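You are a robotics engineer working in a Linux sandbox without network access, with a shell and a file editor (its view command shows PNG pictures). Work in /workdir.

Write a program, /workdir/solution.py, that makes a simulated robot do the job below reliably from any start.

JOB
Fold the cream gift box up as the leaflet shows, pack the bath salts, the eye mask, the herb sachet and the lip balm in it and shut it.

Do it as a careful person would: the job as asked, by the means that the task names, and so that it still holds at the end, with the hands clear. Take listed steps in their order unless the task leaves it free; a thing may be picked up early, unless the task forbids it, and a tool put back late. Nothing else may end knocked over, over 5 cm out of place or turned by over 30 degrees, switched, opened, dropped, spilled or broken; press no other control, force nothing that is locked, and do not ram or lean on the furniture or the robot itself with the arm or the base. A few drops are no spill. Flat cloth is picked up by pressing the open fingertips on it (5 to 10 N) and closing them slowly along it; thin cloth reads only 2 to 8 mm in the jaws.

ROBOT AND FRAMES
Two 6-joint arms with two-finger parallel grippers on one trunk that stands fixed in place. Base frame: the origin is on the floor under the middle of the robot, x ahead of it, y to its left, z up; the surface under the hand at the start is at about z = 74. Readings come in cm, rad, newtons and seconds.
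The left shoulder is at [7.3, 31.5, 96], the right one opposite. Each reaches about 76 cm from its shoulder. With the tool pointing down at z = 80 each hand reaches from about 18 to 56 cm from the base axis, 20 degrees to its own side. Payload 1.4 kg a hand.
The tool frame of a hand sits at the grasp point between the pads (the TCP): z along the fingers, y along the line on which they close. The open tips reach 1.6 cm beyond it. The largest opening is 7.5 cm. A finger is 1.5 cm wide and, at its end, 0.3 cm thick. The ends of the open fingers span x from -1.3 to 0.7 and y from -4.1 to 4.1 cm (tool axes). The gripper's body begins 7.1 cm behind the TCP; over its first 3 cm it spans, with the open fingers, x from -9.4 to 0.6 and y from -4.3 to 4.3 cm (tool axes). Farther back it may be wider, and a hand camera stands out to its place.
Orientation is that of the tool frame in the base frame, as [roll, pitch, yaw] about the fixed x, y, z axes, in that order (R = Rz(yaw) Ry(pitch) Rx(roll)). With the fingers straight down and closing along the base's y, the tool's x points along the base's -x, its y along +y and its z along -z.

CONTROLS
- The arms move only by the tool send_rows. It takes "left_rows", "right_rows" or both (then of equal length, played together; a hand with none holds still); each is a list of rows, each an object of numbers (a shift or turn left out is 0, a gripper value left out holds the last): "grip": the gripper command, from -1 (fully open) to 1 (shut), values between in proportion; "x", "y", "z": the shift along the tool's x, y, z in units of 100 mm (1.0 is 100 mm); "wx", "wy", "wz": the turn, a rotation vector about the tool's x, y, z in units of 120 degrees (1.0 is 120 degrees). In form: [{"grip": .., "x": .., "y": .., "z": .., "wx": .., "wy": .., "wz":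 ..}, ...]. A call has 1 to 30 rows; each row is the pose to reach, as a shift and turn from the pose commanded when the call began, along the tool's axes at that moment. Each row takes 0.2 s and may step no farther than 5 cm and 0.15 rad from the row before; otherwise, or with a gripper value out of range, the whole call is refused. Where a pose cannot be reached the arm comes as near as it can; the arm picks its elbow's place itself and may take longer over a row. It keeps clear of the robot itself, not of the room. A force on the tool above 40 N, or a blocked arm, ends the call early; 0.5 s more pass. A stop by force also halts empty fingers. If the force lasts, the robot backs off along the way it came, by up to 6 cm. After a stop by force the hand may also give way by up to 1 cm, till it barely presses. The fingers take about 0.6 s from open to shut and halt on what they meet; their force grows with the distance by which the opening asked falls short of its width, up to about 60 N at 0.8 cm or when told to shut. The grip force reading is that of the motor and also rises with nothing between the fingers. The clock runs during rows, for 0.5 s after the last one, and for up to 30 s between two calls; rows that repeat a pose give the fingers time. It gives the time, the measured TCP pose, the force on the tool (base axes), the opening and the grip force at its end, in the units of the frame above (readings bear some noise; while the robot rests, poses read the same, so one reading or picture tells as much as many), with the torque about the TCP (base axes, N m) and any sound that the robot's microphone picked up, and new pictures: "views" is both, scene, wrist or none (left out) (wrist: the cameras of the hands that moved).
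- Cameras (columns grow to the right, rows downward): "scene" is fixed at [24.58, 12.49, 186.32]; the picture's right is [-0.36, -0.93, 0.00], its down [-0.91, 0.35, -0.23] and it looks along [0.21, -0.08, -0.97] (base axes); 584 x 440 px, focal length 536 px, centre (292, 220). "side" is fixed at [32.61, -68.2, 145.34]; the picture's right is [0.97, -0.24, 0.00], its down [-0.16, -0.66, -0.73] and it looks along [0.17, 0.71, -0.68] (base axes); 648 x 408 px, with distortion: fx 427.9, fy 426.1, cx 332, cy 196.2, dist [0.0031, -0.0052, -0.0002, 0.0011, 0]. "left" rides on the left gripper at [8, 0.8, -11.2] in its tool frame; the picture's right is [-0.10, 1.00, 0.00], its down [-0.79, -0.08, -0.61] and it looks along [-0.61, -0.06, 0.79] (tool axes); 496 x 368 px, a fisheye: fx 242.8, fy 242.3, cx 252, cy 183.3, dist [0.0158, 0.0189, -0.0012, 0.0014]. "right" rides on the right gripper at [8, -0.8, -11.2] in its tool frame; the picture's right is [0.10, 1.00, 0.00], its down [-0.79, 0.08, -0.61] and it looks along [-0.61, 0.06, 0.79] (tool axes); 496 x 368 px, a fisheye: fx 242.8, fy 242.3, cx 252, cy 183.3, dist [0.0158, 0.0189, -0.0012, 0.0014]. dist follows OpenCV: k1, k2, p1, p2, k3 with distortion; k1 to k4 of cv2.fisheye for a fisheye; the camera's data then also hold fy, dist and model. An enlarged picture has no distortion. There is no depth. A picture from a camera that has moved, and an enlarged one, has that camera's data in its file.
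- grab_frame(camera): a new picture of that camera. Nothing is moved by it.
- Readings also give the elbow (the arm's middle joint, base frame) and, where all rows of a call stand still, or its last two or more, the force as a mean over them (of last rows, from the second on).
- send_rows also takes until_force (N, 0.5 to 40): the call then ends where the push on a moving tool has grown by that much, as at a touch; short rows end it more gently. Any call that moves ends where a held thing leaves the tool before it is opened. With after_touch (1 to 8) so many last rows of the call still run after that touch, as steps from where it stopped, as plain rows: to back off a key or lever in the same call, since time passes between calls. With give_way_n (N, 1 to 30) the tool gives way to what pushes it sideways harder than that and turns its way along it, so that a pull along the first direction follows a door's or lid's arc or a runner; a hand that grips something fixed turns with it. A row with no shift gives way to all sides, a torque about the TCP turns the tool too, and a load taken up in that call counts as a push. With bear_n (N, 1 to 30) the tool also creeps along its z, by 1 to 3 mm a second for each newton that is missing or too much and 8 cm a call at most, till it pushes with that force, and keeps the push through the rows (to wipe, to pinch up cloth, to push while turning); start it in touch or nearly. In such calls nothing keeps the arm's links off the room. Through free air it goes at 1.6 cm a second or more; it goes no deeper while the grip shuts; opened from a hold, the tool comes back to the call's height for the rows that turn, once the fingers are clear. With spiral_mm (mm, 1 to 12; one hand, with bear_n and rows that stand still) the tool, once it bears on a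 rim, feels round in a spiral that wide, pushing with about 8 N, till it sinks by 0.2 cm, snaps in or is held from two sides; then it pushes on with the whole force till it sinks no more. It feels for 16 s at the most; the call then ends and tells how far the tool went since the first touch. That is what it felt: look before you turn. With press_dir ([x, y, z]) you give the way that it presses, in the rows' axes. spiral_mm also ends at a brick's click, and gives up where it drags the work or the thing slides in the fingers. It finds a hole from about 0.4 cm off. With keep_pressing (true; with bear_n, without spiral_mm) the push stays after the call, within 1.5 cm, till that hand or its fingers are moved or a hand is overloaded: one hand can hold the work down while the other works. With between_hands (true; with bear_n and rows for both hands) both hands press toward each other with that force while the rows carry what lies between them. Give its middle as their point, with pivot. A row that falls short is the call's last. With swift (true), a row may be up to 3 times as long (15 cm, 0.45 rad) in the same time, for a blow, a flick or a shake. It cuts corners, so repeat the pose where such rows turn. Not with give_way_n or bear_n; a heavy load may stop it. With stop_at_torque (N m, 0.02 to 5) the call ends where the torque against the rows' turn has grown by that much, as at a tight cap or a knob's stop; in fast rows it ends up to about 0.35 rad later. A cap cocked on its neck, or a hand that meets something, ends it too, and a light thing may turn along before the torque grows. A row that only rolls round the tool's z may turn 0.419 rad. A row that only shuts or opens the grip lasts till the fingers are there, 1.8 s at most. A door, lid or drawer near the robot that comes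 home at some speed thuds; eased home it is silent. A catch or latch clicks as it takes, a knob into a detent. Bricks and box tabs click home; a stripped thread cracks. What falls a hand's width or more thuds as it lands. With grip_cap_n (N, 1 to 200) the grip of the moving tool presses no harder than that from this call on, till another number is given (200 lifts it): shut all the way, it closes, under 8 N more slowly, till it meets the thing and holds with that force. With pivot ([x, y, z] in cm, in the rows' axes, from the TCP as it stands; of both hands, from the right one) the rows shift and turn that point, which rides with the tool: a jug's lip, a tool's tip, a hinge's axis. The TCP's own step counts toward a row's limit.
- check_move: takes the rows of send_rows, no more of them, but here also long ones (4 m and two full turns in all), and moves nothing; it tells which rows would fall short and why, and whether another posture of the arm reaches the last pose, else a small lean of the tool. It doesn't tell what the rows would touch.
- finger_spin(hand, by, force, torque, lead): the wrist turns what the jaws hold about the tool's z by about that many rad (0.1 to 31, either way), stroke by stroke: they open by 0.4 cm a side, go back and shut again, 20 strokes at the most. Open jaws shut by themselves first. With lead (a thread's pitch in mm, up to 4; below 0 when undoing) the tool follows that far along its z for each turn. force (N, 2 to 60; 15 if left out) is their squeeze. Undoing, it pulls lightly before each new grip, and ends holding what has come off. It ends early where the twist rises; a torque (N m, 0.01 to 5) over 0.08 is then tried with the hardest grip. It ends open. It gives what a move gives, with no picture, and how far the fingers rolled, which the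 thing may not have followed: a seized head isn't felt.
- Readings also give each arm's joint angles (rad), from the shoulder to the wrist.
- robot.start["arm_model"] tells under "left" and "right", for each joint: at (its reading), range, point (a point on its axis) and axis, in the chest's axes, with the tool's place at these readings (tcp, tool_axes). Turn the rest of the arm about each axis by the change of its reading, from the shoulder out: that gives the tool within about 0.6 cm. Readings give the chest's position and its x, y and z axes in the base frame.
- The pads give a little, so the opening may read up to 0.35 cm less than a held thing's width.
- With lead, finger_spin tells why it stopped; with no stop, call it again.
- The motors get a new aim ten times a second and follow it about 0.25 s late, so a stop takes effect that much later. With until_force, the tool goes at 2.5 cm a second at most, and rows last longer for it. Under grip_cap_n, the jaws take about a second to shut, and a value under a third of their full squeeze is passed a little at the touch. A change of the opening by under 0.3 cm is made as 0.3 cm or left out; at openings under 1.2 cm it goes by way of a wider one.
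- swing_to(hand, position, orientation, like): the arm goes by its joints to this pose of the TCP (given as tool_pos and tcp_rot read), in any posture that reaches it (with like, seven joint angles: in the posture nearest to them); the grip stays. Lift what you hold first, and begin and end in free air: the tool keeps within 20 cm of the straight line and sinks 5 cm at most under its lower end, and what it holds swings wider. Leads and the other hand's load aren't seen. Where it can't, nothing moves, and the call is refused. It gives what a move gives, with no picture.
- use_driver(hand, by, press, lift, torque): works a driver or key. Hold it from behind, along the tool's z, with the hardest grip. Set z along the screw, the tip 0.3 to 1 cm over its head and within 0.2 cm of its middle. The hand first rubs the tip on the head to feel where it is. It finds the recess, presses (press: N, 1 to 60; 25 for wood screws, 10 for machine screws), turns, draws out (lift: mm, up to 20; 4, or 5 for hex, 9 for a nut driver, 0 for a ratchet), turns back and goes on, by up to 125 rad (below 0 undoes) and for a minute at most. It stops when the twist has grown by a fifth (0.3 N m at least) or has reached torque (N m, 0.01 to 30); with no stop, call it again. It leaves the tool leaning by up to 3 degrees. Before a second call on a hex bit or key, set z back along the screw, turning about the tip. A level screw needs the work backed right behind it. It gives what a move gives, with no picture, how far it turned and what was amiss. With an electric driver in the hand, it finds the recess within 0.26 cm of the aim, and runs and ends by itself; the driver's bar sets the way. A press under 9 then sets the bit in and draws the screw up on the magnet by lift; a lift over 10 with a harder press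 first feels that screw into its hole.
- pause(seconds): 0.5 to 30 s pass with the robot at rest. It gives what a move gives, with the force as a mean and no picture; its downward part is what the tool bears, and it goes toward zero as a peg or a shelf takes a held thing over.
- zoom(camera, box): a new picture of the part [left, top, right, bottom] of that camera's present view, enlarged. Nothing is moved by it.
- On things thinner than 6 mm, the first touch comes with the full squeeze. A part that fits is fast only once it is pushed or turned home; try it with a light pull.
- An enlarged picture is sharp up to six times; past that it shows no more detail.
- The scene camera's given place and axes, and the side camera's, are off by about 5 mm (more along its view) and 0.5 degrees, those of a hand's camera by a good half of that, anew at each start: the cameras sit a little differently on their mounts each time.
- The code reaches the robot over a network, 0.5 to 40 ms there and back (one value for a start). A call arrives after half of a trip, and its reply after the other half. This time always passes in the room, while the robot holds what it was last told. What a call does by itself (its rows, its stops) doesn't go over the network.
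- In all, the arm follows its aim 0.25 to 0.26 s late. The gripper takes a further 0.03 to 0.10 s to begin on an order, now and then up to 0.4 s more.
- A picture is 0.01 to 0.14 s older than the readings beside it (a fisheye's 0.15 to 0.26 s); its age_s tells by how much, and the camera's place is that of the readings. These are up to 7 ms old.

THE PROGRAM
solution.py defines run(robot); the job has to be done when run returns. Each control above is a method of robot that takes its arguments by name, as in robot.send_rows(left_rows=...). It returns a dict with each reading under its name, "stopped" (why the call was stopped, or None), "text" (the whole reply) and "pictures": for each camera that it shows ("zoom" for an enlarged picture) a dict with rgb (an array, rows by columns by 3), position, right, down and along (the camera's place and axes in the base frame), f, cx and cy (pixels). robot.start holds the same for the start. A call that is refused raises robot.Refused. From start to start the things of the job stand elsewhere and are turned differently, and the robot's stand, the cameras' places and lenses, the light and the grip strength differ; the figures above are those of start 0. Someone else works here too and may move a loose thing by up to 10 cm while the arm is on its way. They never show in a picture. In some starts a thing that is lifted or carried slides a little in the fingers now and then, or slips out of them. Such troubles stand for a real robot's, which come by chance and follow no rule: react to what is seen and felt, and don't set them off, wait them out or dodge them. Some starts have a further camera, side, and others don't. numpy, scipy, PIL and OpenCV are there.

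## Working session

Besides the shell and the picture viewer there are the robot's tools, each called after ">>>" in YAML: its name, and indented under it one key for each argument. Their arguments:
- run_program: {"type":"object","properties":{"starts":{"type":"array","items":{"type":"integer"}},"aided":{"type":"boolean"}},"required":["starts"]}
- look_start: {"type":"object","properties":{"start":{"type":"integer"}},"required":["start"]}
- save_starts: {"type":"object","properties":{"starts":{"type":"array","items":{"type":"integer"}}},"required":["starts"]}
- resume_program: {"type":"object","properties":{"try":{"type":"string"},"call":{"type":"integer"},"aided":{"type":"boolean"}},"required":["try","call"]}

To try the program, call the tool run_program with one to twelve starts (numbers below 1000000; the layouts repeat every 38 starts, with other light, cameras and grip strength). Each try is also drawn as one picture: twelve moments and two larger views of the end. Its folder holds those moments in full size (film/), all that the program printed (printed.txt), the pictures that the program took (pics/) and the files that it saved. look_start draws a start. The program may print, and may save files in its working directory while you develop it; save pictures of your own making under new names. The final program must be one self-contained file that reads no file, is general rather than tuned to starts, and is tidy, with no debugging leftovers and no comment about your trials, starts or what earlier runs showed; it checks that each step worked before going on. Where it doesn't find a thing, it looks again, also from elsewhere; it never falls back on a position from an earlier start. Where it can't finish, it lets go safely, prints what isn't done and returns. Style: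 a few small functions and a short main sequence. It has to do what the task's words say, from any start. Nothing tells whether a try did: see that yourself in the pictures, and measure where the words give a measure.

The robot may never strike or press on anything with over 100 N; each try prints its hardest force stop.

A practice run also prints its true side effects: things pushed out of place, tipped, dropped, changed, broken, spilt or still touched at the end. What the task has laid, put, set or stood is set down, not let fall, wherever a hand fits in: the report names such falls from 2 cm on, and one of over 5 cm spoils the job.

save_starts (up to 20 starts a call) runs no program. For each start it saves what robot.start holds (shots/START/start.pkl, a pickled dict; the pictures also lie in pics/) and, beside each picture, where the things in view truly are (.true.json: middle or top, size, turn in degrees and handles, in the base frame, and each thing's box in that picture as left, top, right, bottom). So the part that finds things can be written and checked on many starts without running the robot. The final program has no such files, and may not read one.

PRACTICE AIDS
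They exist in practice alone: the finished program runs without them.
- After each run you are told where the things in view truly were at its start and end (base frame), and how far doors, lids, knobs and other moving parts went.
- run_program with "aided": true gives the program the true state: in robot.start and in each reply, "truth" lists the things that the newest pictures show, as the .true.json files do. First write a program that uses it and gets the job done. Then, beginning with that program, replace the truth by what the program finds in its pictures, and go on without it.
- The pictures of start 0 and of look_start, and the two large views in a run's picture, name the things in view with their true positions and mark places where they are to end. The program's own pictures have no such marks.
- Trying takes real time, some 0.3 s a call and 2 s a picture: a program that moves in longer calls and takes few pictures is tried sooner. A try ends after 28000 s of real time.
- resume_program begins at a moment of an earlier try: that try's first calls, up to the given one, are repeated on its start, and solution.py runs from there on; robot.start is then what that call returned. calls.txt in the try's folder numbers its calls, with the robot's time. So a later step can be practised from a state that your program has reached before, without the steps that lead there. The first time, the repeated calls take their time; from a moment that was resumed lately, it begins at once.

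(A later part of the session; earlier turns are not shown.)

```bash
cd /workdir; wc -l src/*.py; ls tools; cp -r src old/src_c15a; cat src/fold.py
```

```text
   166 src/arm.py
    67 src/body.py
    36 src/cam.py
   107 src/dev.py
    13 src/e40.py
    18 src/e41.py
    20 src/e42.py
    17 src/e43.py
    25 src/e44.py
    23 src/e45.py
     9 src/e50.py
     4 src/e60.py
     1 src/edges.py
   247 src/est.py
   423 src/fold.py
   159 src/kin.py
     2 src/m1.py
     4 src/m2.py
    58 src/model.py
   305 src/pack.py
   119 src/place.py
   269 src/plan.py
   163 src/see.py
   153 src/watch.py
  2408 total
at.py
dr.py
dry.py
fake.py
g.py
j1.py
j2.py
layouts.py
lib.py
log.py
meet.py
mk.py
mk.sh
mont.py
n.py
r1.py
rect.py
ro.py
scan.py
sh.py
sub.py
t1.py
t10.py
t2.py
t3.py
t4.py
t5.py
t6.py
t7.py
t8.py
t9.py
tr.py
v1.py
v2.py
views.py
why.py


# ---------------------------------------------------------------- folding by pushing

Flap = namedtuple("Flap", "shares out end spots force")
FLAPS = {   # how a bend is shared among its creases, the way out, its free end, places along that, the push against it (N)
    "side+": Flap({"side+": 1.0}, np.array([1, 0, 0]), 13.5, (-3, 0, 3), 11.0),
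    "side-": Flap({"side-": 1.0}, np.array([-1, 0, 0]), 13.5, (-3, 0, 3), 11.0),
    "front": Flap({"front": 0.62, "top": 0.2, "inner": 0.18}, np.array([0, -1, 0]), 18.08, (0,), 5.0),
}
# Where the box is best placed for each part of the work: x, y and its turn.
FOR_WALLS, FOR_WINGS, FOR_LID = (37, -12, 175), (42, -9, 140), (38, -10, 165)
FOR_PACKING, FOR_SHUTTING = (35, -4, 160), (38, -10, 180)
OVERHANG_FROM = 27  # with the table's edge so far off, the near side can stick out over it
TAPER = 14.0        # degrees between a finger's back and the tool's axis
OVERBEND = 140      # a little past the most that a crease bends; only so it stays near a right angle
HEEL = np.array([-10.4, 0, -7.9])      # the corner of the gripper's body, from the fingertips
ATTEMPTS = 9
SIDES = ("side+", "side-")
WALL_SPOTS = (0, -1, 3)     # where a side wall is held; nearer the front, a finger would unlatch the inner wall
LATCHED = {"front": 90, "top": 77, "inner": 102, "front ear+": 90, "front ear-": 90, "side+": 88.5, "side-": 88.5}
CREEP = 4.0         # seconds for which a bend is held


def stages(*stops, by):
    """Evenly spaced rows of numbers through the stops; none changes by more than `by` at a time."""
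    rows = [np.array(stops[0], float)]
    for a, b in zip(stops, stops[1:]):
        rows += list(np.linspace(a, b, int(np.abs(np.subtract(b, a)).max() / by) + 2)[1:])
    return rows


def crease_moment(angle, rest):
    """N cm that a crease takes at an angle, coming from the one at which it rests."""
    return 0.55 * np.clip(angle - rest, 0, 0.36 * angle + 6.4)


def flap_step(flap, option, now, angles, roll, depth, squeeze=0.0):
    """Shut fingers, rolled inward, with their back on a flap's free end and their tips `depth` past it."""
    spot, camera, pitch = option
    along, last = cross(flap.out, UP), list(flap.shares)[-1]
    panel = folded(angles)[last]
    axes = panel[:3, :3] @ np.column_stack([along, flap.out, UP])
    R = turn(along, roll) @ turn(flap.out, pitch) @ frame(-UP, camera * along)
    down = turn(along, roll + TAPER) @ -UP
    past = down if down @ axes[:, 2] < 0 else -axes[:, 1]
    tip = carry(panel, flap.end * flap.out + spot * along) + depth * past + 0.2 * turn(along, roll) @ flap.out
    return Step(rigid(R, tip), 0.0, angles, axes, crease_moment(angles[last], now[last]) / 4.0, squeeze)


def bend(flap, angles):
    return sum(angles[name] for name in flap.shares)


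def bent(flap, now, total):
    """A flap's angles when it is bent on from the present ones to that total."""
    return {name: now[name] + share * (total - bend(flap, now)) for name, share in flap.shares.items()}


def end_height(flap, angles):
    return carry(folded(angles)[list(flap.shares)[-1]], flap.end * flap.out)[2]


def prise_steps(flap, option, now):
    """A flap that lies flat rises by friction on its edge, so long as the finger's back overhangs it."""
    rows = stages((0, 0), (22, 15), (35, 18), by=3.3)
    return [flap_step(flap, option, now, bent(flap, now, a), roll, 0, flap.force) for a, roll in rows]


def side_steps(flap, option, now, depth):
    start = bend(flap, now)
    squeeze = np.interp(start, (15, 35), (8.0, 2.0))
    rows = stages((start, -10, depth, squeeze), (max(45, start + 5), -10, depth, 0.75 * squeeze), by=7)[:-1]
    rows += stages(rows.pop(), (max(75, start + 8), 0, 1.3, 2.0), (90, 0, 1.6, 0.0), (OVERBEND, 0, 1.4, 0.0), by=12)
    steps = [flap_step(flap, option, now, bent(flap, now, a), *more) for a, *more in rows]
    return steps + [steps[-1]._replace(load=steps[-1].load + 2)]


def front_steps(flap, option, now, depth):
    rows = stages((now["front"], 1, -12, depth, 4.0), (max(48, now["front"] + 5), 6, -12, depth, 2.0), (84, 8, -15, 1.3, 0.0), by=10)
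    return [flap_step(flap, option, now, dict(front=front, top=top, inner=top), *more) for front, top, *more in rows]


def roll_steps(flap, option, now, depth):
    """One of the open fingers carries the inner wall over the ears and tucks it in; the other comes to back the front wall."""
    hook, steps = now["top"] + now["inner"], []
    stops = [(bend(flap, now), now["front"], now["top"], 2.0, -15, -14.5), (84 + hook, 76, now["top"] + 2, 2.0, -26, -10.2)]
    stops += [stop for stop in ((162, 81, 3, 1.8, -35, -8.9), (171, 88, 4, 1.6, -32, -8.3), (185, 85, 5, 1.6, -23, -8.8), (197, 85, 8, 1.6, -15, -9.2),
                                (236, 85, 30, 1.6, 0, -9.5)) if stop[0] > 88 + hook]
    for a, front, top, depth, roll, behind in stages(*stops, by=12):
        step = flap_step(flap, option, now, dict(front=front, top=top, inner=a - front - top), roll, depth)
        closing = turn(cross(flap.out, UP), roll) @ flap.out
        width = np.clip((behind - step.pose[1, 3]) / closing[1], 1.3, 6.0) if a > 85 + hook else 4.2
        step = step._replace(pose=shifted(step.pose, closing * width / 2), width=width)
        if a > 178:
            steps.append(step._replace(axes=-np.eye(3), load=np.interp(a, (160, 200, 230), (2, 6, 8))))
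        else:
            steps.append(step._replace(axes=turn([-1, 0, 0], front) @ np.diag([-1, -1, 1]), load=(front - now["front"]) / 30,
                                       squeeze=np.interp(a, (150, 170), (0.7, 1.8))))
    R, x = steps[-1].pose[:3, :3], steps[-1].pose[0, 3]
    return steps + [Step(rigid(R, [x, -7.45, z - (R @ HEEL)[2]]), 1.05, LATCHED) for z in (5.15, 10.0)]


def flap_options(flap):
    return [((pitch / 25) ** 2 + abs(spot) / 40, (spot, camera, pitch))
            for spot, camera, pitch in product(flap.spots, (1, -1), (0, -12, 12, -24, 24, -33, 33))]


def engage(work, arm, step):
    """Brings the fingertips to a flap's end, by way of the table if they belong on it. Returns how far off they read."""
    out = work.turned(unit(cross(UP, step.axes[:, 0])))
    travel(work, arm, shifted(work.belief.box @ step.pose, 1.2 * out + 1.2 * UP), step.width)
    aim(work, arm)
    start, down = work.belief.box @ step.pose, np.zeros(3)
    if step.pose[2, 3] > 0.3 or work.on_table(step.pose[:3, 3]) < 0:
        arm.move(shifted(start, 1.0 * out), pace=0.5)
        arm.settle(0.2)
    else:
        down = -4 * UP
        arm.move(shifted(start, 0.9 * out - 0.2 * UP), pace=0.3, push=down / 2)
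        start[2, 3] = arm.pose[2, 3]
    if step.squeeze > 5:
        arm.move(start, pace=0.25, push=-5 * out + down)
        arm.follow([arm.wanted] * 4, push=-step.squeeze * out + down)
    work.note(arm, step, arm.pose[:3, 3] - (work.belief.box @ step.pose)[:3, 3])
    return np.clip(arm.pose[:3, 3] - (work.belief.box @ step.pose)[:3, 3], -0.7, 0.7) * (step.squeeze > 5)


def prise(work, arm, steps):
    """Tells whether the flap came up; the gap that it then leaves is too small to be seen."""
    lifted = sweep(work, arm, steps[1:], engage(work, arm, steps[0]))
    if lifted:
        work.robot.pause(seconds=CREEP)
    arm.shift(2.0 * work.turned(unit(cross(UP, steps[0].axes[:, 0]))), pace=0.5)
    return lifted


def push_over(work, arm, steps, back):
    """Pushes a flap along the steps, holds it there, and goes back with it till it has sprung back."""
    offset = engage(work, arm, steps[0])
    if sweep(work, arm, steps[1:], offset):
        work.robot.pause(seconds=CREEP)
        arm.move(*[shifted(work.belief.box @ step.pose, offset) for step in back], pace=1.2)
    arm.move(at_height(arm.goal, max(TABLE + 6.5, arm.goal[2, 3] + 2.5)), pace=1.5)


def raise_side(work, arm, steps):
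    back = [step for step in steps[::-1] if sum(step.angles.values()) > 60]
    push_over(work, arm, steps, back + [back[-1]._replace(pose=shifted(back[-1].pose, -back[-1].axes[:, 2]))])


def raise_front(work, arm, steps):
    push_over(work, arm, steps, [steps[-1]._replace(pose=shifted(steps[-1].pose, [0, -5, 0]))])


def roll_over(work, arm, steps):
    """In the end the gripper's body presses on the wall's top while the jaws knead the inner wall, till both tabs click."""
    sweep(work, arm, steps[1:-2], engage(work, arm, steps[0]))
    pose, clicks = steps[-2].pose, arm.clicks + 2
    heel = wrench(-UP, work.turned(0.8 * pose[:3, :3] @ HEEL))
    arm.move(work.belief.box @ pose, pace=0.12, push=10 * heel, width=(arm.width, 1.05), hold=2)
    for force, width in product((20, 20, 21, 22, 23, 24, 24), (0.6, 1.6)):
        if arm.clicks < clicks and np.linalg.norm(arm.lack) < 2:
            arm.follow([arm.wanted] * 5, push=force * heel, width=width)
            work.note(arm, steps[-1], arm.force)
    if arm.clicks >= clicks:
        work.expected = {}
        for name, angle in LATCHED.items():
            work.belief.assume(name, angle, 0.2)
    arm.follow([arm.wanted] * 4, width=3.0)
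    arm.move(work.belief.box @ steps[-1].pose, width=(3.0, 6.8))


def fold_flap(work, name, make_steps, perform, outcome, least, start=None, may_prise=False, ways=None, also=()):
    """Folds a flap up from the table, with the other hand pressing the floor down, till it stays bent by the least angle.
    start() opens a gap under it."""
    flap, failed = FLAPS[name], []
    spots = [(cross([*spot, 0], flap.out)[2] ** 2 / 8 + (spot @ flap.out[:2] - 2) ** 2 / 60, spot) for spot in FLOOR]

    def gap(option):
        """The room under the flap's end; a fingertip can't stand on the table close to its edge."""
        height, behind = end_height(flap, work.belief.angles), work.on_table(flap.end * flap.out + option[0] * cross(flap.out, UP))
        return 1.3 if behind < -2.0 else min(height, 1.3) if behind > 2.0 or height > 0.8 else -1.0

    @lru_cache(None)
    def keys(option, room):
        now = work.belief.angles
        steps = make_steps(flap, option, now if room > 0.3 else bent(flap, now, 10), max(room, 0.8))
        first = steps[0] if room > 0.3 else prise_steps(flap, option, now)[0]
        lifted = [] if room > 0.3 else prise_steps(flap, option, now)[-1:]
        return steps[-1:] + steps[-3::-3] + [first, first._replace(pose=shifted(first.pose, 1.2 * (flap.out + UP)))] + lifted

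    def plan():
        options = [(cost + failed.count(option), option) for cost, option in ways or flap_options(flap) if gap(option) > (-1 if may_prise else 0.3)]
        return share_out(work, options, lambda option: keys(option, gap(option)), (*flap.shares, *also), partial(choose_pin, spots))

    for attempt in range(ATTEMPTS):
        if bend(flap, work.belief.angles) > least - attempt:
            return
        if start:
            start()
        keys.cache_clear()
        arm, option, pin = with_room(work, FOR_WALLS, plan)
        pin_down(work, arm.partner, pin)
        brace(work, 0.5 * flap.force * flap.out)
        if gap(option) > 0.3:
            work.expected = outcome
            perform(work, arm, make_steps(flap, option, work.belief.angles, gap(option)))
            look(work, arm)
        elif prise(work, arm, prise_steps(flap, option, work.belief.angles)):
            work.belief.assume(name, 9.0, 0.2)
            continue
        failed.append(option)
        if work.belief.angles[name] < 22:
            work.belief.assume(name, 0.0, 0.2)
    raise Trouble(f"the {name} doesn't stay up")


# ---------------------------------------------------------------- folding by gripping and turning

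def grip_step(name, angles, middle, approach, camera, width=0.0):
    """Jaws on a panel's two faces: they come along `approach` and are centred on a point of the blank."""
    R = frame(approach, camera * cross(UP, approach))
    return Step(folded(angles)[name] @ rigid(R, np.array([*middle, CARD / 2]) + R @ [0.9, 0, 1.3]), width, angles)


def wall_hold(name, angle, spot, slant, camera):
    s = PANELS[name][2][0]
    return grip_step(name, {name: angle}, (s * 11.8, spot), turn(UP, slant) @ [-s, 0, 0], camera)


def drawn_back(step):
    return step._replace(pose=step.pose @ rigid(np.eye(3), -3.8 * UP), width=max(step.width, 2.5))


def twist_steps(name, now, middle, approach, camera, early, *stops, lifts=(0, 0, 0)):
    """Open jaws come over a panel, turned `early` degrees ahead of it, shut, take it through the stops and leave it.
    lifts: the upward force (N) at each stop."""
    start = {key: now[key] for key in stops[-1]}
    over = grip_step(name, start, middle, approach, camera, 3.0 + early / 10)
    ahead = grip_step(name, {**start, name: start[name] + early}, middle, approach, camera)
    pad = rigid(np.eye(3), [-0.9, 0, -1.3])
    over = over._replace(pose=rigid(ahead.pose[:3, :3], (over.pose @ pad)[:3, 3]) @ inverse(pad))
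    rows = stages(*[[lift, *(stop[key] for key in start)] for lift, stop in zip((0, *lifts), (ahead.angles, *stops))], by=7)
    steps = [grip_step(name, dict(zip(start, row)), middle, approach, camera)._replace(load=lift) for lift, *row in rows]
    return [drawn_back(over), over, *steps, drawn_back(steps[-1])]


def rest_after(angle):
    return 0.64 * (angle - 12)


def peaks(steps, names):
    """The steps at which these creases are bent most."""
    return sorted({int(np.argmax([step.angles[name] for step in steps])) for name in names})


def twist(work, arm, names, steps):
    """Plays such steps, and waits where a crease is bent most."""
    travel(work, arm, work.belief.box @ steps[0].pose, steps[0].width)
    aim(work, arm)
    work.expected = steps[0].angles
    poses, reached = [work.belief.box @ step.pose for step in steps], 2
    arm.move(poses[0])
    arm.settle(0.2)
    arm.move(poses[1], pace=1.2)
    arm.move(poses[2], pace=0.5, width=(steps[1].width, 0), hold=3)
    work.note(arm, steps[2], np.zeros(3))
    for peak in peaks(steps, names):
        arm.move(*poses[reached + 1:peak + 1], pace=2.0, push=steps[peak].load * UP)
        work.robot.pause(seconds=CREEP)
        work.note(arm, steps[peak], np.zeros(3))
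        reached = peak
    work.expected = {**steps[-1].angles, **{name: 0.9 * rest_after(max(step.angles[name] for step in steps)) for name in names}}
    if steps[0].base == "floor":
        arm.move(*poses[reached + 1:-1], pace=2.0)
    else:
        arm.move(*poses[reached + 1:-2], pace=2.0)
        let_go(work)
        arm.move(poses[-2], pace=1.0)
    arm.grip(steps[-1].width, hold=1)
    arm.move(poses[-1], pace=1.5)


def fold_by_twist(work, names, options, make_steps, touching, spots, liked, least, sagging=()):
    """Bends creases till the first stays at the least angle. spots: where the other hand may press the card down."""
    @lru_cache(None)
    def keys(option):
        steps = make_steps(work.belief.angles, *option)
        return [steps[k] for k in (*peaks(steps, names), 0, 1, -1, *range(4, max(peaks(steps, names)) - 1, 3))]

    for attempt in range(5):
        if work.belief.angles[names[0]] > least - 2 * attempt:
            return
        keys.cache_clear()
        arm, option, pin = with_room(work, liked, lambda: share_out(work, options, keys, touching, spots and partial(choose_pin, spots)))
        pin_down(work, arm.partner, pin) if spots else stand_back(work, arm.partner)
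        twist(work, arm, names, make_steps(work.belief.angles, *option))
        work.expected.update(sagging)
        look(work, arm, away=True)
    raise Trouble(f"the {names[0]} doesn't stay folded")


def fold_ear(work, name):
    side, (s, e) = PANELS[name][0], np.sign(PANELS[name][3][0])

    def make_steps(now, camera, early, slant, end):
        return twist_steps(name, now, (s * 12.0, e * 11.1), turn(UP, slant) @ [-s, 0, 0], camera, early,
                           {side: 87, name: now[name] + early + 10}, {side: 87, name: end}, {side: 84, name: rest_after(end) + 4})

    options = [((early / 35) ** 2 + (slant / 20) ** 2 + (155 - end) / 10, (camera, early, slant, end)) for camera, early, slant, end
               in product((1, -1), (0, 15, 30, 42), (0, -10, 10, -20, 20), (155, 145, 115))
               if rest_after(end) > work.belief.angles[name] + 5]
    spots = [(0.0, spot) for spot in [*product((-4, 0, 4), (-4, 4)), (0, 0), *product((-4, 0, 4), (-15.5, 17, 23))]]
    fold_by_twist(work, [name], options, make_steps, (name, side), spots, FOR_WALLS, 79)


def crease_front(work):
    """Turns the inner wall over while the front wall leans out; a mere push would bend the front wall too far."""
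    def make_steps(now, camera, spot, slant, front, end):
        return twist_steps("inner", now, (spot, -16.7), turn(UP, slant) @ [0, 1, 0], camera, 10,
                           {"front": front, "top": 10, "inner": end}, {"front": 42, "top": 2, "inner": rest_after(end)}, lifts=(-5, 0))

    options = [((slant / 30) ** 2 + abs(spot) / 20 + (118 - end) / 12 + (35 - front) / 30, (camera, spot, slant, front, end))
               for camera, spot, slant, front, end in product((1, -1), (0, -2, 2), (0, -15, 15, -30, 30), (35, 22, 12), (118, 110, 100))]
    fold_by_twist(work, ["inner"], options, make_steps, ("inner", "top"), None, FOR_WALLS, 50)


def raise_back(work):
    """Lifts the lid by its far end, which starts its crease, and then pulls the back wall upright."""
    def make_steps(now, camera, early, spot, slant):
        return twist_steps("flap", now, (spot, 30.6), turn(UP, slant) @ [0, -1, 0], camera, early, {"back": 22, "lid": 66, "flap": 12},
                           {"back": 88, "lid": 10, "flap": 0}, {"back": 42, "lid": 24, "flap": 10}, lifts=(0, 8, 0))

    options = [(((early - 30) / 25) ** 2 + (slant / 30) ** 2 + abs(spot) / 20, (camera, early, spot, slant))
               for camera, early, spot, slant in product((1, -1), (0, 20, 30, 42), (0, -3, 3), (0, -15, 15, -30, 30))]
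    spots = [((5 - spot[1]) / 8, spot) for spot in FLOOR]
    fold_by_twist(work, ["back", "lid"], options, make_steps, ("flap", "lid"), spots, FOR_LID, 30)


def fold_wing(work, name):
    """A wing passes inside the side wall only if it stands square. The tuck flap gives way to the hand."""
    s = np.sign(PANELS[name][2][0])

    def make_steps(now, early, slant):
        held = {"back": now["back"], "lid": now["lid"]}
        return twist_steps(name, now, (s * 11.8, 25.1), turn(UP, -s * slant) @ [0, -1, 0], -s, early,
                           {**held, "flap": -30, name: 155}, {**held, "flap": 0, name: 92})

    options = [((early / 35) ** 2 + ((slant - 26) / 15) ** 2, (early, slant)) for early, slant in product((0, 15, 30, 42), (20, 27, 38))]
    fold_by_twist(work, [name], options, make_steps, (name, "lid", "flap"), ON_FLOOR, FOR_WINGS, 83)


def fold_tuck(work):
    """The flap is left with some spring; that is what holds the lid shut."""
    def make_steps(now, camera, early, spot, slant, back):
        return twist_steps("flap", now, (spot, 30.6), turn(UP, slant) @ [0, -1, 0], camera, early,
                           {"back": back, "lid": back - 18, "flap": 115}, {"back": back + 14, "lid": back, "flap": rest_after(115)})

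    options = [((early / 35) ** 2 + (slant / 30) ** 2 + abs(spot) / 20 + (25 - back) / 5, (camera, early, spot, slant, back))
               for camera, early, spot, slant, back in product((1, -1), (0, 25), (0, -3, 3), (0, -15, 15, -30, 30), (25, 20, 15))]
    fold_by_twist(work, ["flap"], options, make_steps, ("flap", "lid"), ON_FLOOR, FOR_LID, 48, {"back": 18, "lid": 27})


def tip_floor(work, name, walls):
    """Starts a wall's crease: one hand presses that wall down, the other lifts the floor by a side that is up."""
    at, out = (np.array([*v, 0.0]) for v in PANELS[name][1:3])

    def make_steps(now, wall, spot, slant, camera, end):
        hold = wall_hold(wall, now[wall], spot, slant, camera)
        steps = [hold._replace(pose=inverse(folded({name: a})[name]) @ hold.pose, angles={wall: now[wall], name: a}, base=name)
                 for a, in stages((0,), (end,), (rest_after(end),), by=5)]
        return [drawn_back(steps[0]._replace(width=3.5)), steps[0]._replace(width=3.5), *steps, steps[0], drawn_back(steps[0])]

    options = [(abs(spot) / 10 + (slant / 30) ** 2 + (42 - end) / 10, (wall, spot, slant, camera, end))
               for wall, spot, slant, camera, end in product(walls, WALL_SPOTS, (0, -15, 15, -30, 30), (1, -1), (42, 33))]
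    spots = [(abs(along) / 10, (at + 2 * out + along * cross(UP, out))[:2]) for along in (-5, -2.5, 0, 2.5, 5)]
    fold_by_twist(work, [name], options, make_steps, (name, *walls), spots, FOR_WALLS, 9)


# ---------------------------------------------------------------- the leaflet's steps

def fold_sides(work):
    far, near = SIDES if work.turned([1, 0, 0])[0] > 0 else SIDES[::-1]
    fold_flap(work, far, side_steps, raise_side, {far: 81}, 74, may_prise=True)
    fold_flap(work, near, side_steps, raise_side, {near: 81}, 74, partial(tip_floor, work, near, [far]) if work.edge < OVERHANG_FROM else None)


def fold_ears(work):
    for name in ("back ear+", "back ear-", "front ear-", "front ear+"):
        fold_ear(work, name)


def fold_front(work):
    fold_flap(work, "front", front_steps, raise_front, {"front": 45}, 38, partial(tip_floor, work, "front", SIDES))


def roll_front(work):
    ways = [(cost, (spot * camera, camera, -pitch * camera)) for (cost, pitch), spot, camera in product(((0, 25), (1, 20)), (5, 4, 6.3), (1, -1))]
    crease_front(work)
    fold_flap(work, "front", roll_steps, roll_over, {"front": 60, "top": 30, "inner": 70}, 262, ways=ways, also=("front ear+", "front ear-"))


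def fold_back(work):
    tip_floor(work, "back", SIDES)
    raise_back(work)


def fold_lid(work):
    fold_wing(work, "wing+")
    fold_wing(work, "wing-")
    fold_tuck(work)


def check_front(work):
    """Rolls the front wall over again if its tabs have come out."""
    if bend(FLAPS["front"], work.belief.angles) < 245:
        work.expected = {"front": 70}
        inspect(work)
    if work.belief.angles["front"] < 75:
        work.expected = {"front": 52, "top": 40, "inner": 70}
        inspect(work)
        roll_front(work)
```

```bash
cd /workdir; cat src/plan.py src/m1.py
```

```text
# ---------------------------------------------------------------- choosing postures and ways

Step = namedtuple("Step", "pose width angles axes load squeeze base", defaults=(np.eye(3), 0.0, 0.0, "floor"))
Step.__doc__ = """A hand's pose in the box frame, its opening, the creases' angles by then, the pushed panel's axes (along
its crease, out from it, into it), the force that it should take, one to keep up towards the crease, and the panel
that lies on the table."""

PIN_FORCE = 24.0
MOST_PUSH = 15.0
ELBOW_RESERVE = np.array([0, 0, 0.18, 0, 0, 0])
FLOOR = list(product((-5.5, -3, 0, 3, 5.5), (-5, -2.5, 0, 2.5, 5)))
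ON_FLOOR = [(0.0, spot) for spot in FLOOR]
LEGS = {(6, 0): 0.0, (2, 0): 0.1, (0, 0): 0.2, (12, 0): 0.2, (0, 8): 0.2}    # a way's ends: cm up, cm back along the tool, and the cost
DETOURS = np.array([[0, -1, 0.3, 0.5, 0, 0], [0, 1, -1.6, 0.6, 0, 0], [0, 0, 0, 0, 0, 3]])    # joints' turns: up, outward, round


class Work:
    """The robot and what it knows of its workplace."""

    def __init__(self, robot):
        self.robot, self.belief = robot, Belief()
        self.arms = [Arm(robot, hand, self.belief) for hand in SIDE]
        self.arms[0].partner, self.arms[1].partner = self.arms[::-1]
        self.scene, self.tints = None, {}
        self.edge, self.board, self.things = 0.0, None, np.zeros((0, 4))
        self.gifts, self.packed, self.expected = {}, {}, {}
        self.holder, self.caution = None, 0.0

    def panels(self, angles, base="floor"):
        maps = folded({**self.belief.angles, **angles})
        return self.belief.box @ inverse(maps[base]) @ np.array(list(maps.values()))

    def card(self):
        """Points along the panels' edges, in the box frame."""
        return place_points(np.array(list(folded(self.belief.angles).values()))[EDGE_PANEL], EDGE_POINT)[::3]

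    def turned(self, vector):
        return self.belief.box[:3, :3] @ vector

    def on_table(self, point):
        """How far behind the table's edge a point of the box frame lies."""
        return carry(self.belief.box, point)[0] - self.edge

    def ground(self, x, y):
        """The height of the board, the box's floor or the table."""
        if self.board is None or np.all(np.abs(carry(inverse(self.board), [x, y, TABLE])) < BOARD / 2):
            return TABLE + BOARD[2]
        return TABLE + CARD * np.all(np.abs(carry(inverse(self.belief.box), [x, y, TABLE])) < 8)


def bulk(arm):
    """The room that an arm takes up; the robot also keeps the other one clear of where it is aimed."""
    return np.vstack([arm_balls(arm.hand, q, arm.width) for q in (arm.wanted + arm.belief[arm.hand], joints_for(arm.hand, arm.aim))])


def crowding(work, balls, room, panels, touching, others, budget=np.inf):
    """What speaks against an arm's place, for what is near it."""
    gap = min(gaps_to_ledge(room, 1, TRUNK_FRONT, TRUNK_TOP).min() - 0.5, gap_between(balls[:-LINKS], balls[-1:]),
              *(gap_between(room, other) for other in others))
    cost = penalty(gap - work.caution, 1.0, 3.5) + penalty(gap_between(balls, work.things), 0.7, 2.5)
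    if cost > budget:
        return np.inf
    gaps, table = gaps_to_panels(balls, panels), gaps_to_ledge(balls, -1, work.edge, TABLE)
    fingers = np.arange(len(balls)) < 2 * len(FINGER)
    gaps[np.resize([name in touching for name in PANELS], len(gaps))] += 0.7 + 0.7 * fingers
    return cost + penalty(min(gaps.min(), (table + fingers).min()), 0.3, 1.3)


def awkward(work, hand, q, width, panels, touching=(), others=(), push=None, budget=np.inf):
    """What speaks against a posture (infinite if it can't be taken or is over budget), and the room that it takes up."""
    read = q - work.belief[hand]
    sent = read if push is None else read + push @ jacobian(hand, q)[:3] * (1 + FLEX) / STIFFNESS
    margin = np.min([read - JOINT_LOW - ELBOW_RESERVE, JOINT_HIGH - read, sent - JOINT_LOW, JOINT_HIGH - sent + 0.03]
                    / np.array([1, 1, 1.7, 1, 1, 0.8]))
    cost = penalty(margin, 0.04, 0.25)
    if margin < 0.01 or cost > budget:
        return np.inf, None
    balls = arm_balls(hand, q, width)
    room = np.vstack([balls, arm_balls(hand, sent, width)])
    return cost + crowding(work, balls, room, panels, touching, others, budget - cost), room


def stroke_cost(work, arm, steps, touching, others=()):
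    """The same for a whole stroke, judged by some of its steps."""
    total, room, postures = 0.0, [], []
    for step in steps:
        postures.append(joints_for(arm.hand, work.belief.box @ step.pose))
        if np.any((postures[-1] < JOINT_LOW) | (postures[-1] > JOINT_HIGH)):
            return np.inf, None
    for step, q in zip(steps, postures):
        push = work.turned(step.axes @ [0, -step.squeeze, step.load]) if step.load else None
        cost, balls = awkward(work, arm.hand, q, step.width, work.panels(step.angles, step.base), touching, others, push)
        if cost > UNFIT:
            return np.inf, None
        total, room = max(total, cost) + 0.2 * min(total, cost), room + [balls]
    return total, [np.vstack(room)]


def choose_pin(spots, work, arm, steps, others):
    """Where and how a hand best presses the card down, out of the way of a stroke. spots: (cost, (x, y))"""
    panels, side = np.vstack([work.panels(step.angles, step.base) for step in steps]), SIDE[arm.hand]
    options = [(cost + (tilt / 50) ** 2 + abs(camera) / 900, (spot, side * way, tilt, side * way + camera))
               for cost, spot in spots if work.on_table([*spot, 0]) > 2
               for way, tilt, camera in product(range(60, 181, 24), (12, 22, 31, 40), (0, -45, 45, -90, 90, 180))]
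    if arm is work.holder:
        here = carry(inverse(work.belief.box), arm.goal[:3, 3])[:2]
        options += [(cost - 1.0, "stay") for cost, spot in spots if np.linalg.norm(here - spot) < 1.5]

    def pose(option):
        return arm.goal if option == "stay" else rigid(lean(*option[1:]), carry(work.belief.box, [*option[0], CARD]))

    best, cost = cheapest(options, lambda option, budget: awkward(work, arm.hand, joints_for(arm.hand, pose(option)), 0, panels,
                                                                  (), others, -PIN_FORCE * UP, min(budget, UNFIT))[0])
    return None if best in (None, "stay") else inverse(work.belief.box) @ pose(best), cost


def share_out(work, options, keys, touching, choose_help):
    """The cost, the arm that works, its option and the helping hand's pose. keys(option) gives telling steps of the work."""
    best = (np.inf, None, None, None)
    for arm in work.arms:
        left = list(options)
        for _ in range(3):
            option, cost = cheapest(left, lambda option, _: stroke_cost(work, arm, keys(option), touching)[0])
            if cost >= best[0]:
                break
            if not choose_help:
                best = (cost, arm, option, None)
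                break
            steps, left = keys(option), [pair for pair in left if pair[1] != option]
            pin, more = choose_help(work, arm.partner, steps, stroke_cost(work, arm, steps, touching)[1])
            best = min(best, (cost + more, arm, option, pin), key=lambda plan: plan[0])
            if more < 1.5:
                break
    return best


def way(arm, pose, leave, arrive, *detour):
    """Joint readings that lead to a pose: straight out, across with a detour, straight in."""
    def off(end, up, back):
        return shifted(end, up * UP - back * end[:3, 2])

    first, bulge = arm.line(off(arm.goal, *leave), pace=2.0), detour @ DETOURS
    last = [arm.joints(off(pose, *row)) for row in np.linspace(arrive, (0, 0), sum(arrive) // 2 + 1)]
    turns = np.abs(last[0] - first[-1]) + 2 * np.abs(bulge)
    part = np.linspace(0, 1, int((turns / [0.075, 0.075, 0.1, 0.1, 0.12, 0.13]).max()) + 2)[1:-1, None]
    return first + list(first[-1] + part * (last[0] - first[-1]) + np.sin(np.pi * part) * bulge) + last


def travel(work, arm, pose, width=None, may_ask=True):
    """Takes a hand through free air to a pose; the other arm may be asked to make way."""
    panels, others = work.panels({}), [bulk(arm.partner)]
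    widths = (arm.width, arm.width if width is None else width)
    ends = np.array([arm.goal[:3, 3], pose[:3, 3]])

    def cost_at(q, opening):
        at_end = np.linalg.norm(ends - arm.true_pose(q)[:3, 3], axis=1).min() < 2.5
        balls = arm_balls(arm.hand, q + work.belief[arm.hand], opening)
        return crowding(work, balls, balls, panels, PANELS if at_end else (), others)

    def cost(option, budget):
        path, highest = way(arm, pose, *option), 0.0
        slack = np.minimum(path - JOINT_LOW - ELBOW_RESERVE, JOINT_HIGH - path)
        if np.any(slack.min(0) < np.minimum(spare, 0.06) - 0.01):
            return np.inf
        for k in sorted(range(len(path)), key=lambda k: k % 4):
            highest = max(highest, cost_at(path[k], np.interp(k, (0, len(path)), widths)) - anyway)
            if highest >= min(budget, UNFIT):
                return np.inf
        return highest

    postures = (arm.wanted, arm.joints(pose))
    anyway, spare = max(map(cost_at, postures, widths)), np.minimum(postures - JOINT_LOW - ELBOW_RESERVE, JOINT_HIGH - postures).min(0)
    options = product(LEGS, LEGS, (0, 0.15, 0.3, 0.5), (0, 0.25, -0.25), (0, 0.3, -0.3))
    best, _ = cheapest([(LEGS[option[0]] + LEGS[option[1]] + 1.5 * np.abs(option[2:]).sum(), option) for option in options], cost)
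    if best:
        arm.follow(way(arm, pose, *best), width=widths if abs(widths[1] - widths[0]) > 0.3 else None)
    elif may_ask and not work.holder:
        park(work, arm.partner, False)
        travel(work, arm, pose, width, False)
    else:
        raise Trouble(f"the {arm.hand} arm finds no clear way")


def park(work, arm, may_ask=True):
    pose = rigid(lean(0, 0, SIDE[arm.hand] * 140), [25, SIDE[arm.hand] * 43, 94])
    if apart(arm.goal, pose)[0] > 3:
        travel(work, arm, pose, None, may_ask)


def let_go(work):
    """Takes the hand that presses the card down off it."""
    arm, work.holder = work.holder, None
    if arm:
        arm.follow([arm.wanted] * 4)
        arm.shift(1.5 * UP)


def stand_back(work, arm):
    let_go(work)
    park(work, arm)


def pin_down(work, arm, pin):
    """Presses the card down with shut fingers; with no pin given, the hand stays on the present one."""
    if pin is None:
        return
    let_go(work)
    park(work, arm.partner)
    travel(work, arm, work.belief.box @ shifted(pin, 1.5 * UP), 0)
    aim(work, arm)
    arm.move(work.belief.box @ pin, pace=0.5)
    arm.press(-0.7 * PIN_FORCE * UP)
    arm.follow([arm.wanted] * 3, push=arm.push * np.clip(PIN_FORCE / max(arm.force[2], 1), 1.0, 1.6))
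    work.holder = arm


def brace(work, force):
    """The pressing hand also pushes that way (box frame), against what is to come."""
    arm = work.holder
    arm.follow([arm.wanted] * 2, push=work.turned(force) + arm.push[2] * UP)


def sweep(work, arm, steps, offset=0.0, stuck=np.inf):
    """Pushes a panel through the steps, adding force for as long as the fingertips lag. Tells whether they stayed on it
    and never lagged by as much as counts for stuck."""
    extra, width = np.zeros(3), arm.width
    for step in steps:
        axes = work.turned(step.axes)
        for _ in range(2):
            force = extra + axes @ [0, -step.squeeze, step.load]
            arm.move(shifted(work.belief.box @ step.pose, offset), push=force / max(1.0, np.linalg.norm(force) / MOST_PUSH),
                     pace=np.interp(step.squeeze, (3, 6, 10), (0.6, 0.3, 0.15)),
                     width=None if abs(step.width - width) < 0.3 else (width, step.width))
            width, (_, out, into) = step.width, arm.lack @ axes
            work.note(arm, step, force @ axes)
            if step.squeeze > 3.5 and out > 1.3 or not step.width and into < -2.8 or into > stuck:
                return False
            lag = axes @ [0, 0 if step.squeeze else out, max(into, 0)]
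            extra = 0.75 * extra + 2.5 * lag / max(1.0, np.linalg.norm(lag) / 1.2)
            if np.linalg.norm(lag) < 0.9:
                break
    return True


def withdraw(work):
    """Both hands let go, draw back and go to their parking places."""
    arms, work.holder = sorted(work.arms, key=lambda arm: arm is work.holder), None
    for arm in arms:
        if gaps_to_panels(hand_balls(arm.pose, arm.width), work.panels({})).min() < 5:
            with suppress(Trouble):
                arm.follow([arm.q] * 3, width=arm.width + 2.3 if 0.1 < arm.width < 2.2 else None)
                arm.move(arm.goal @ rigid(np.eye(3), -4 * UP), pace=1.0)
            arm.relax()
    for arm in arms + arms[:1]:
        with suppress(Trouble):
            park(work, arm, False)


def persist(work, job):
    """Does a job; after a mishap the hands withdraw, and it is taken up again with a fresh look and more room."""
    for work.caution in (0.0, 0.5, 1.0):
        try:
            return job(work)
        except Trouble as trouble:
            print("Taking it up again:", trouble)
            inspect(work)
    job(work)
TODO=[('survey',survey),('ready',get_ready),('sides',fold_sides),('ears',fold_ears),('up',fold_front),('front',roll_front),('back',fold_back),('lid',fold_lid),('check',check_front),('pack',pack),('shut',shut)]
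def run(robot): steps_run(robot,TODO)
```

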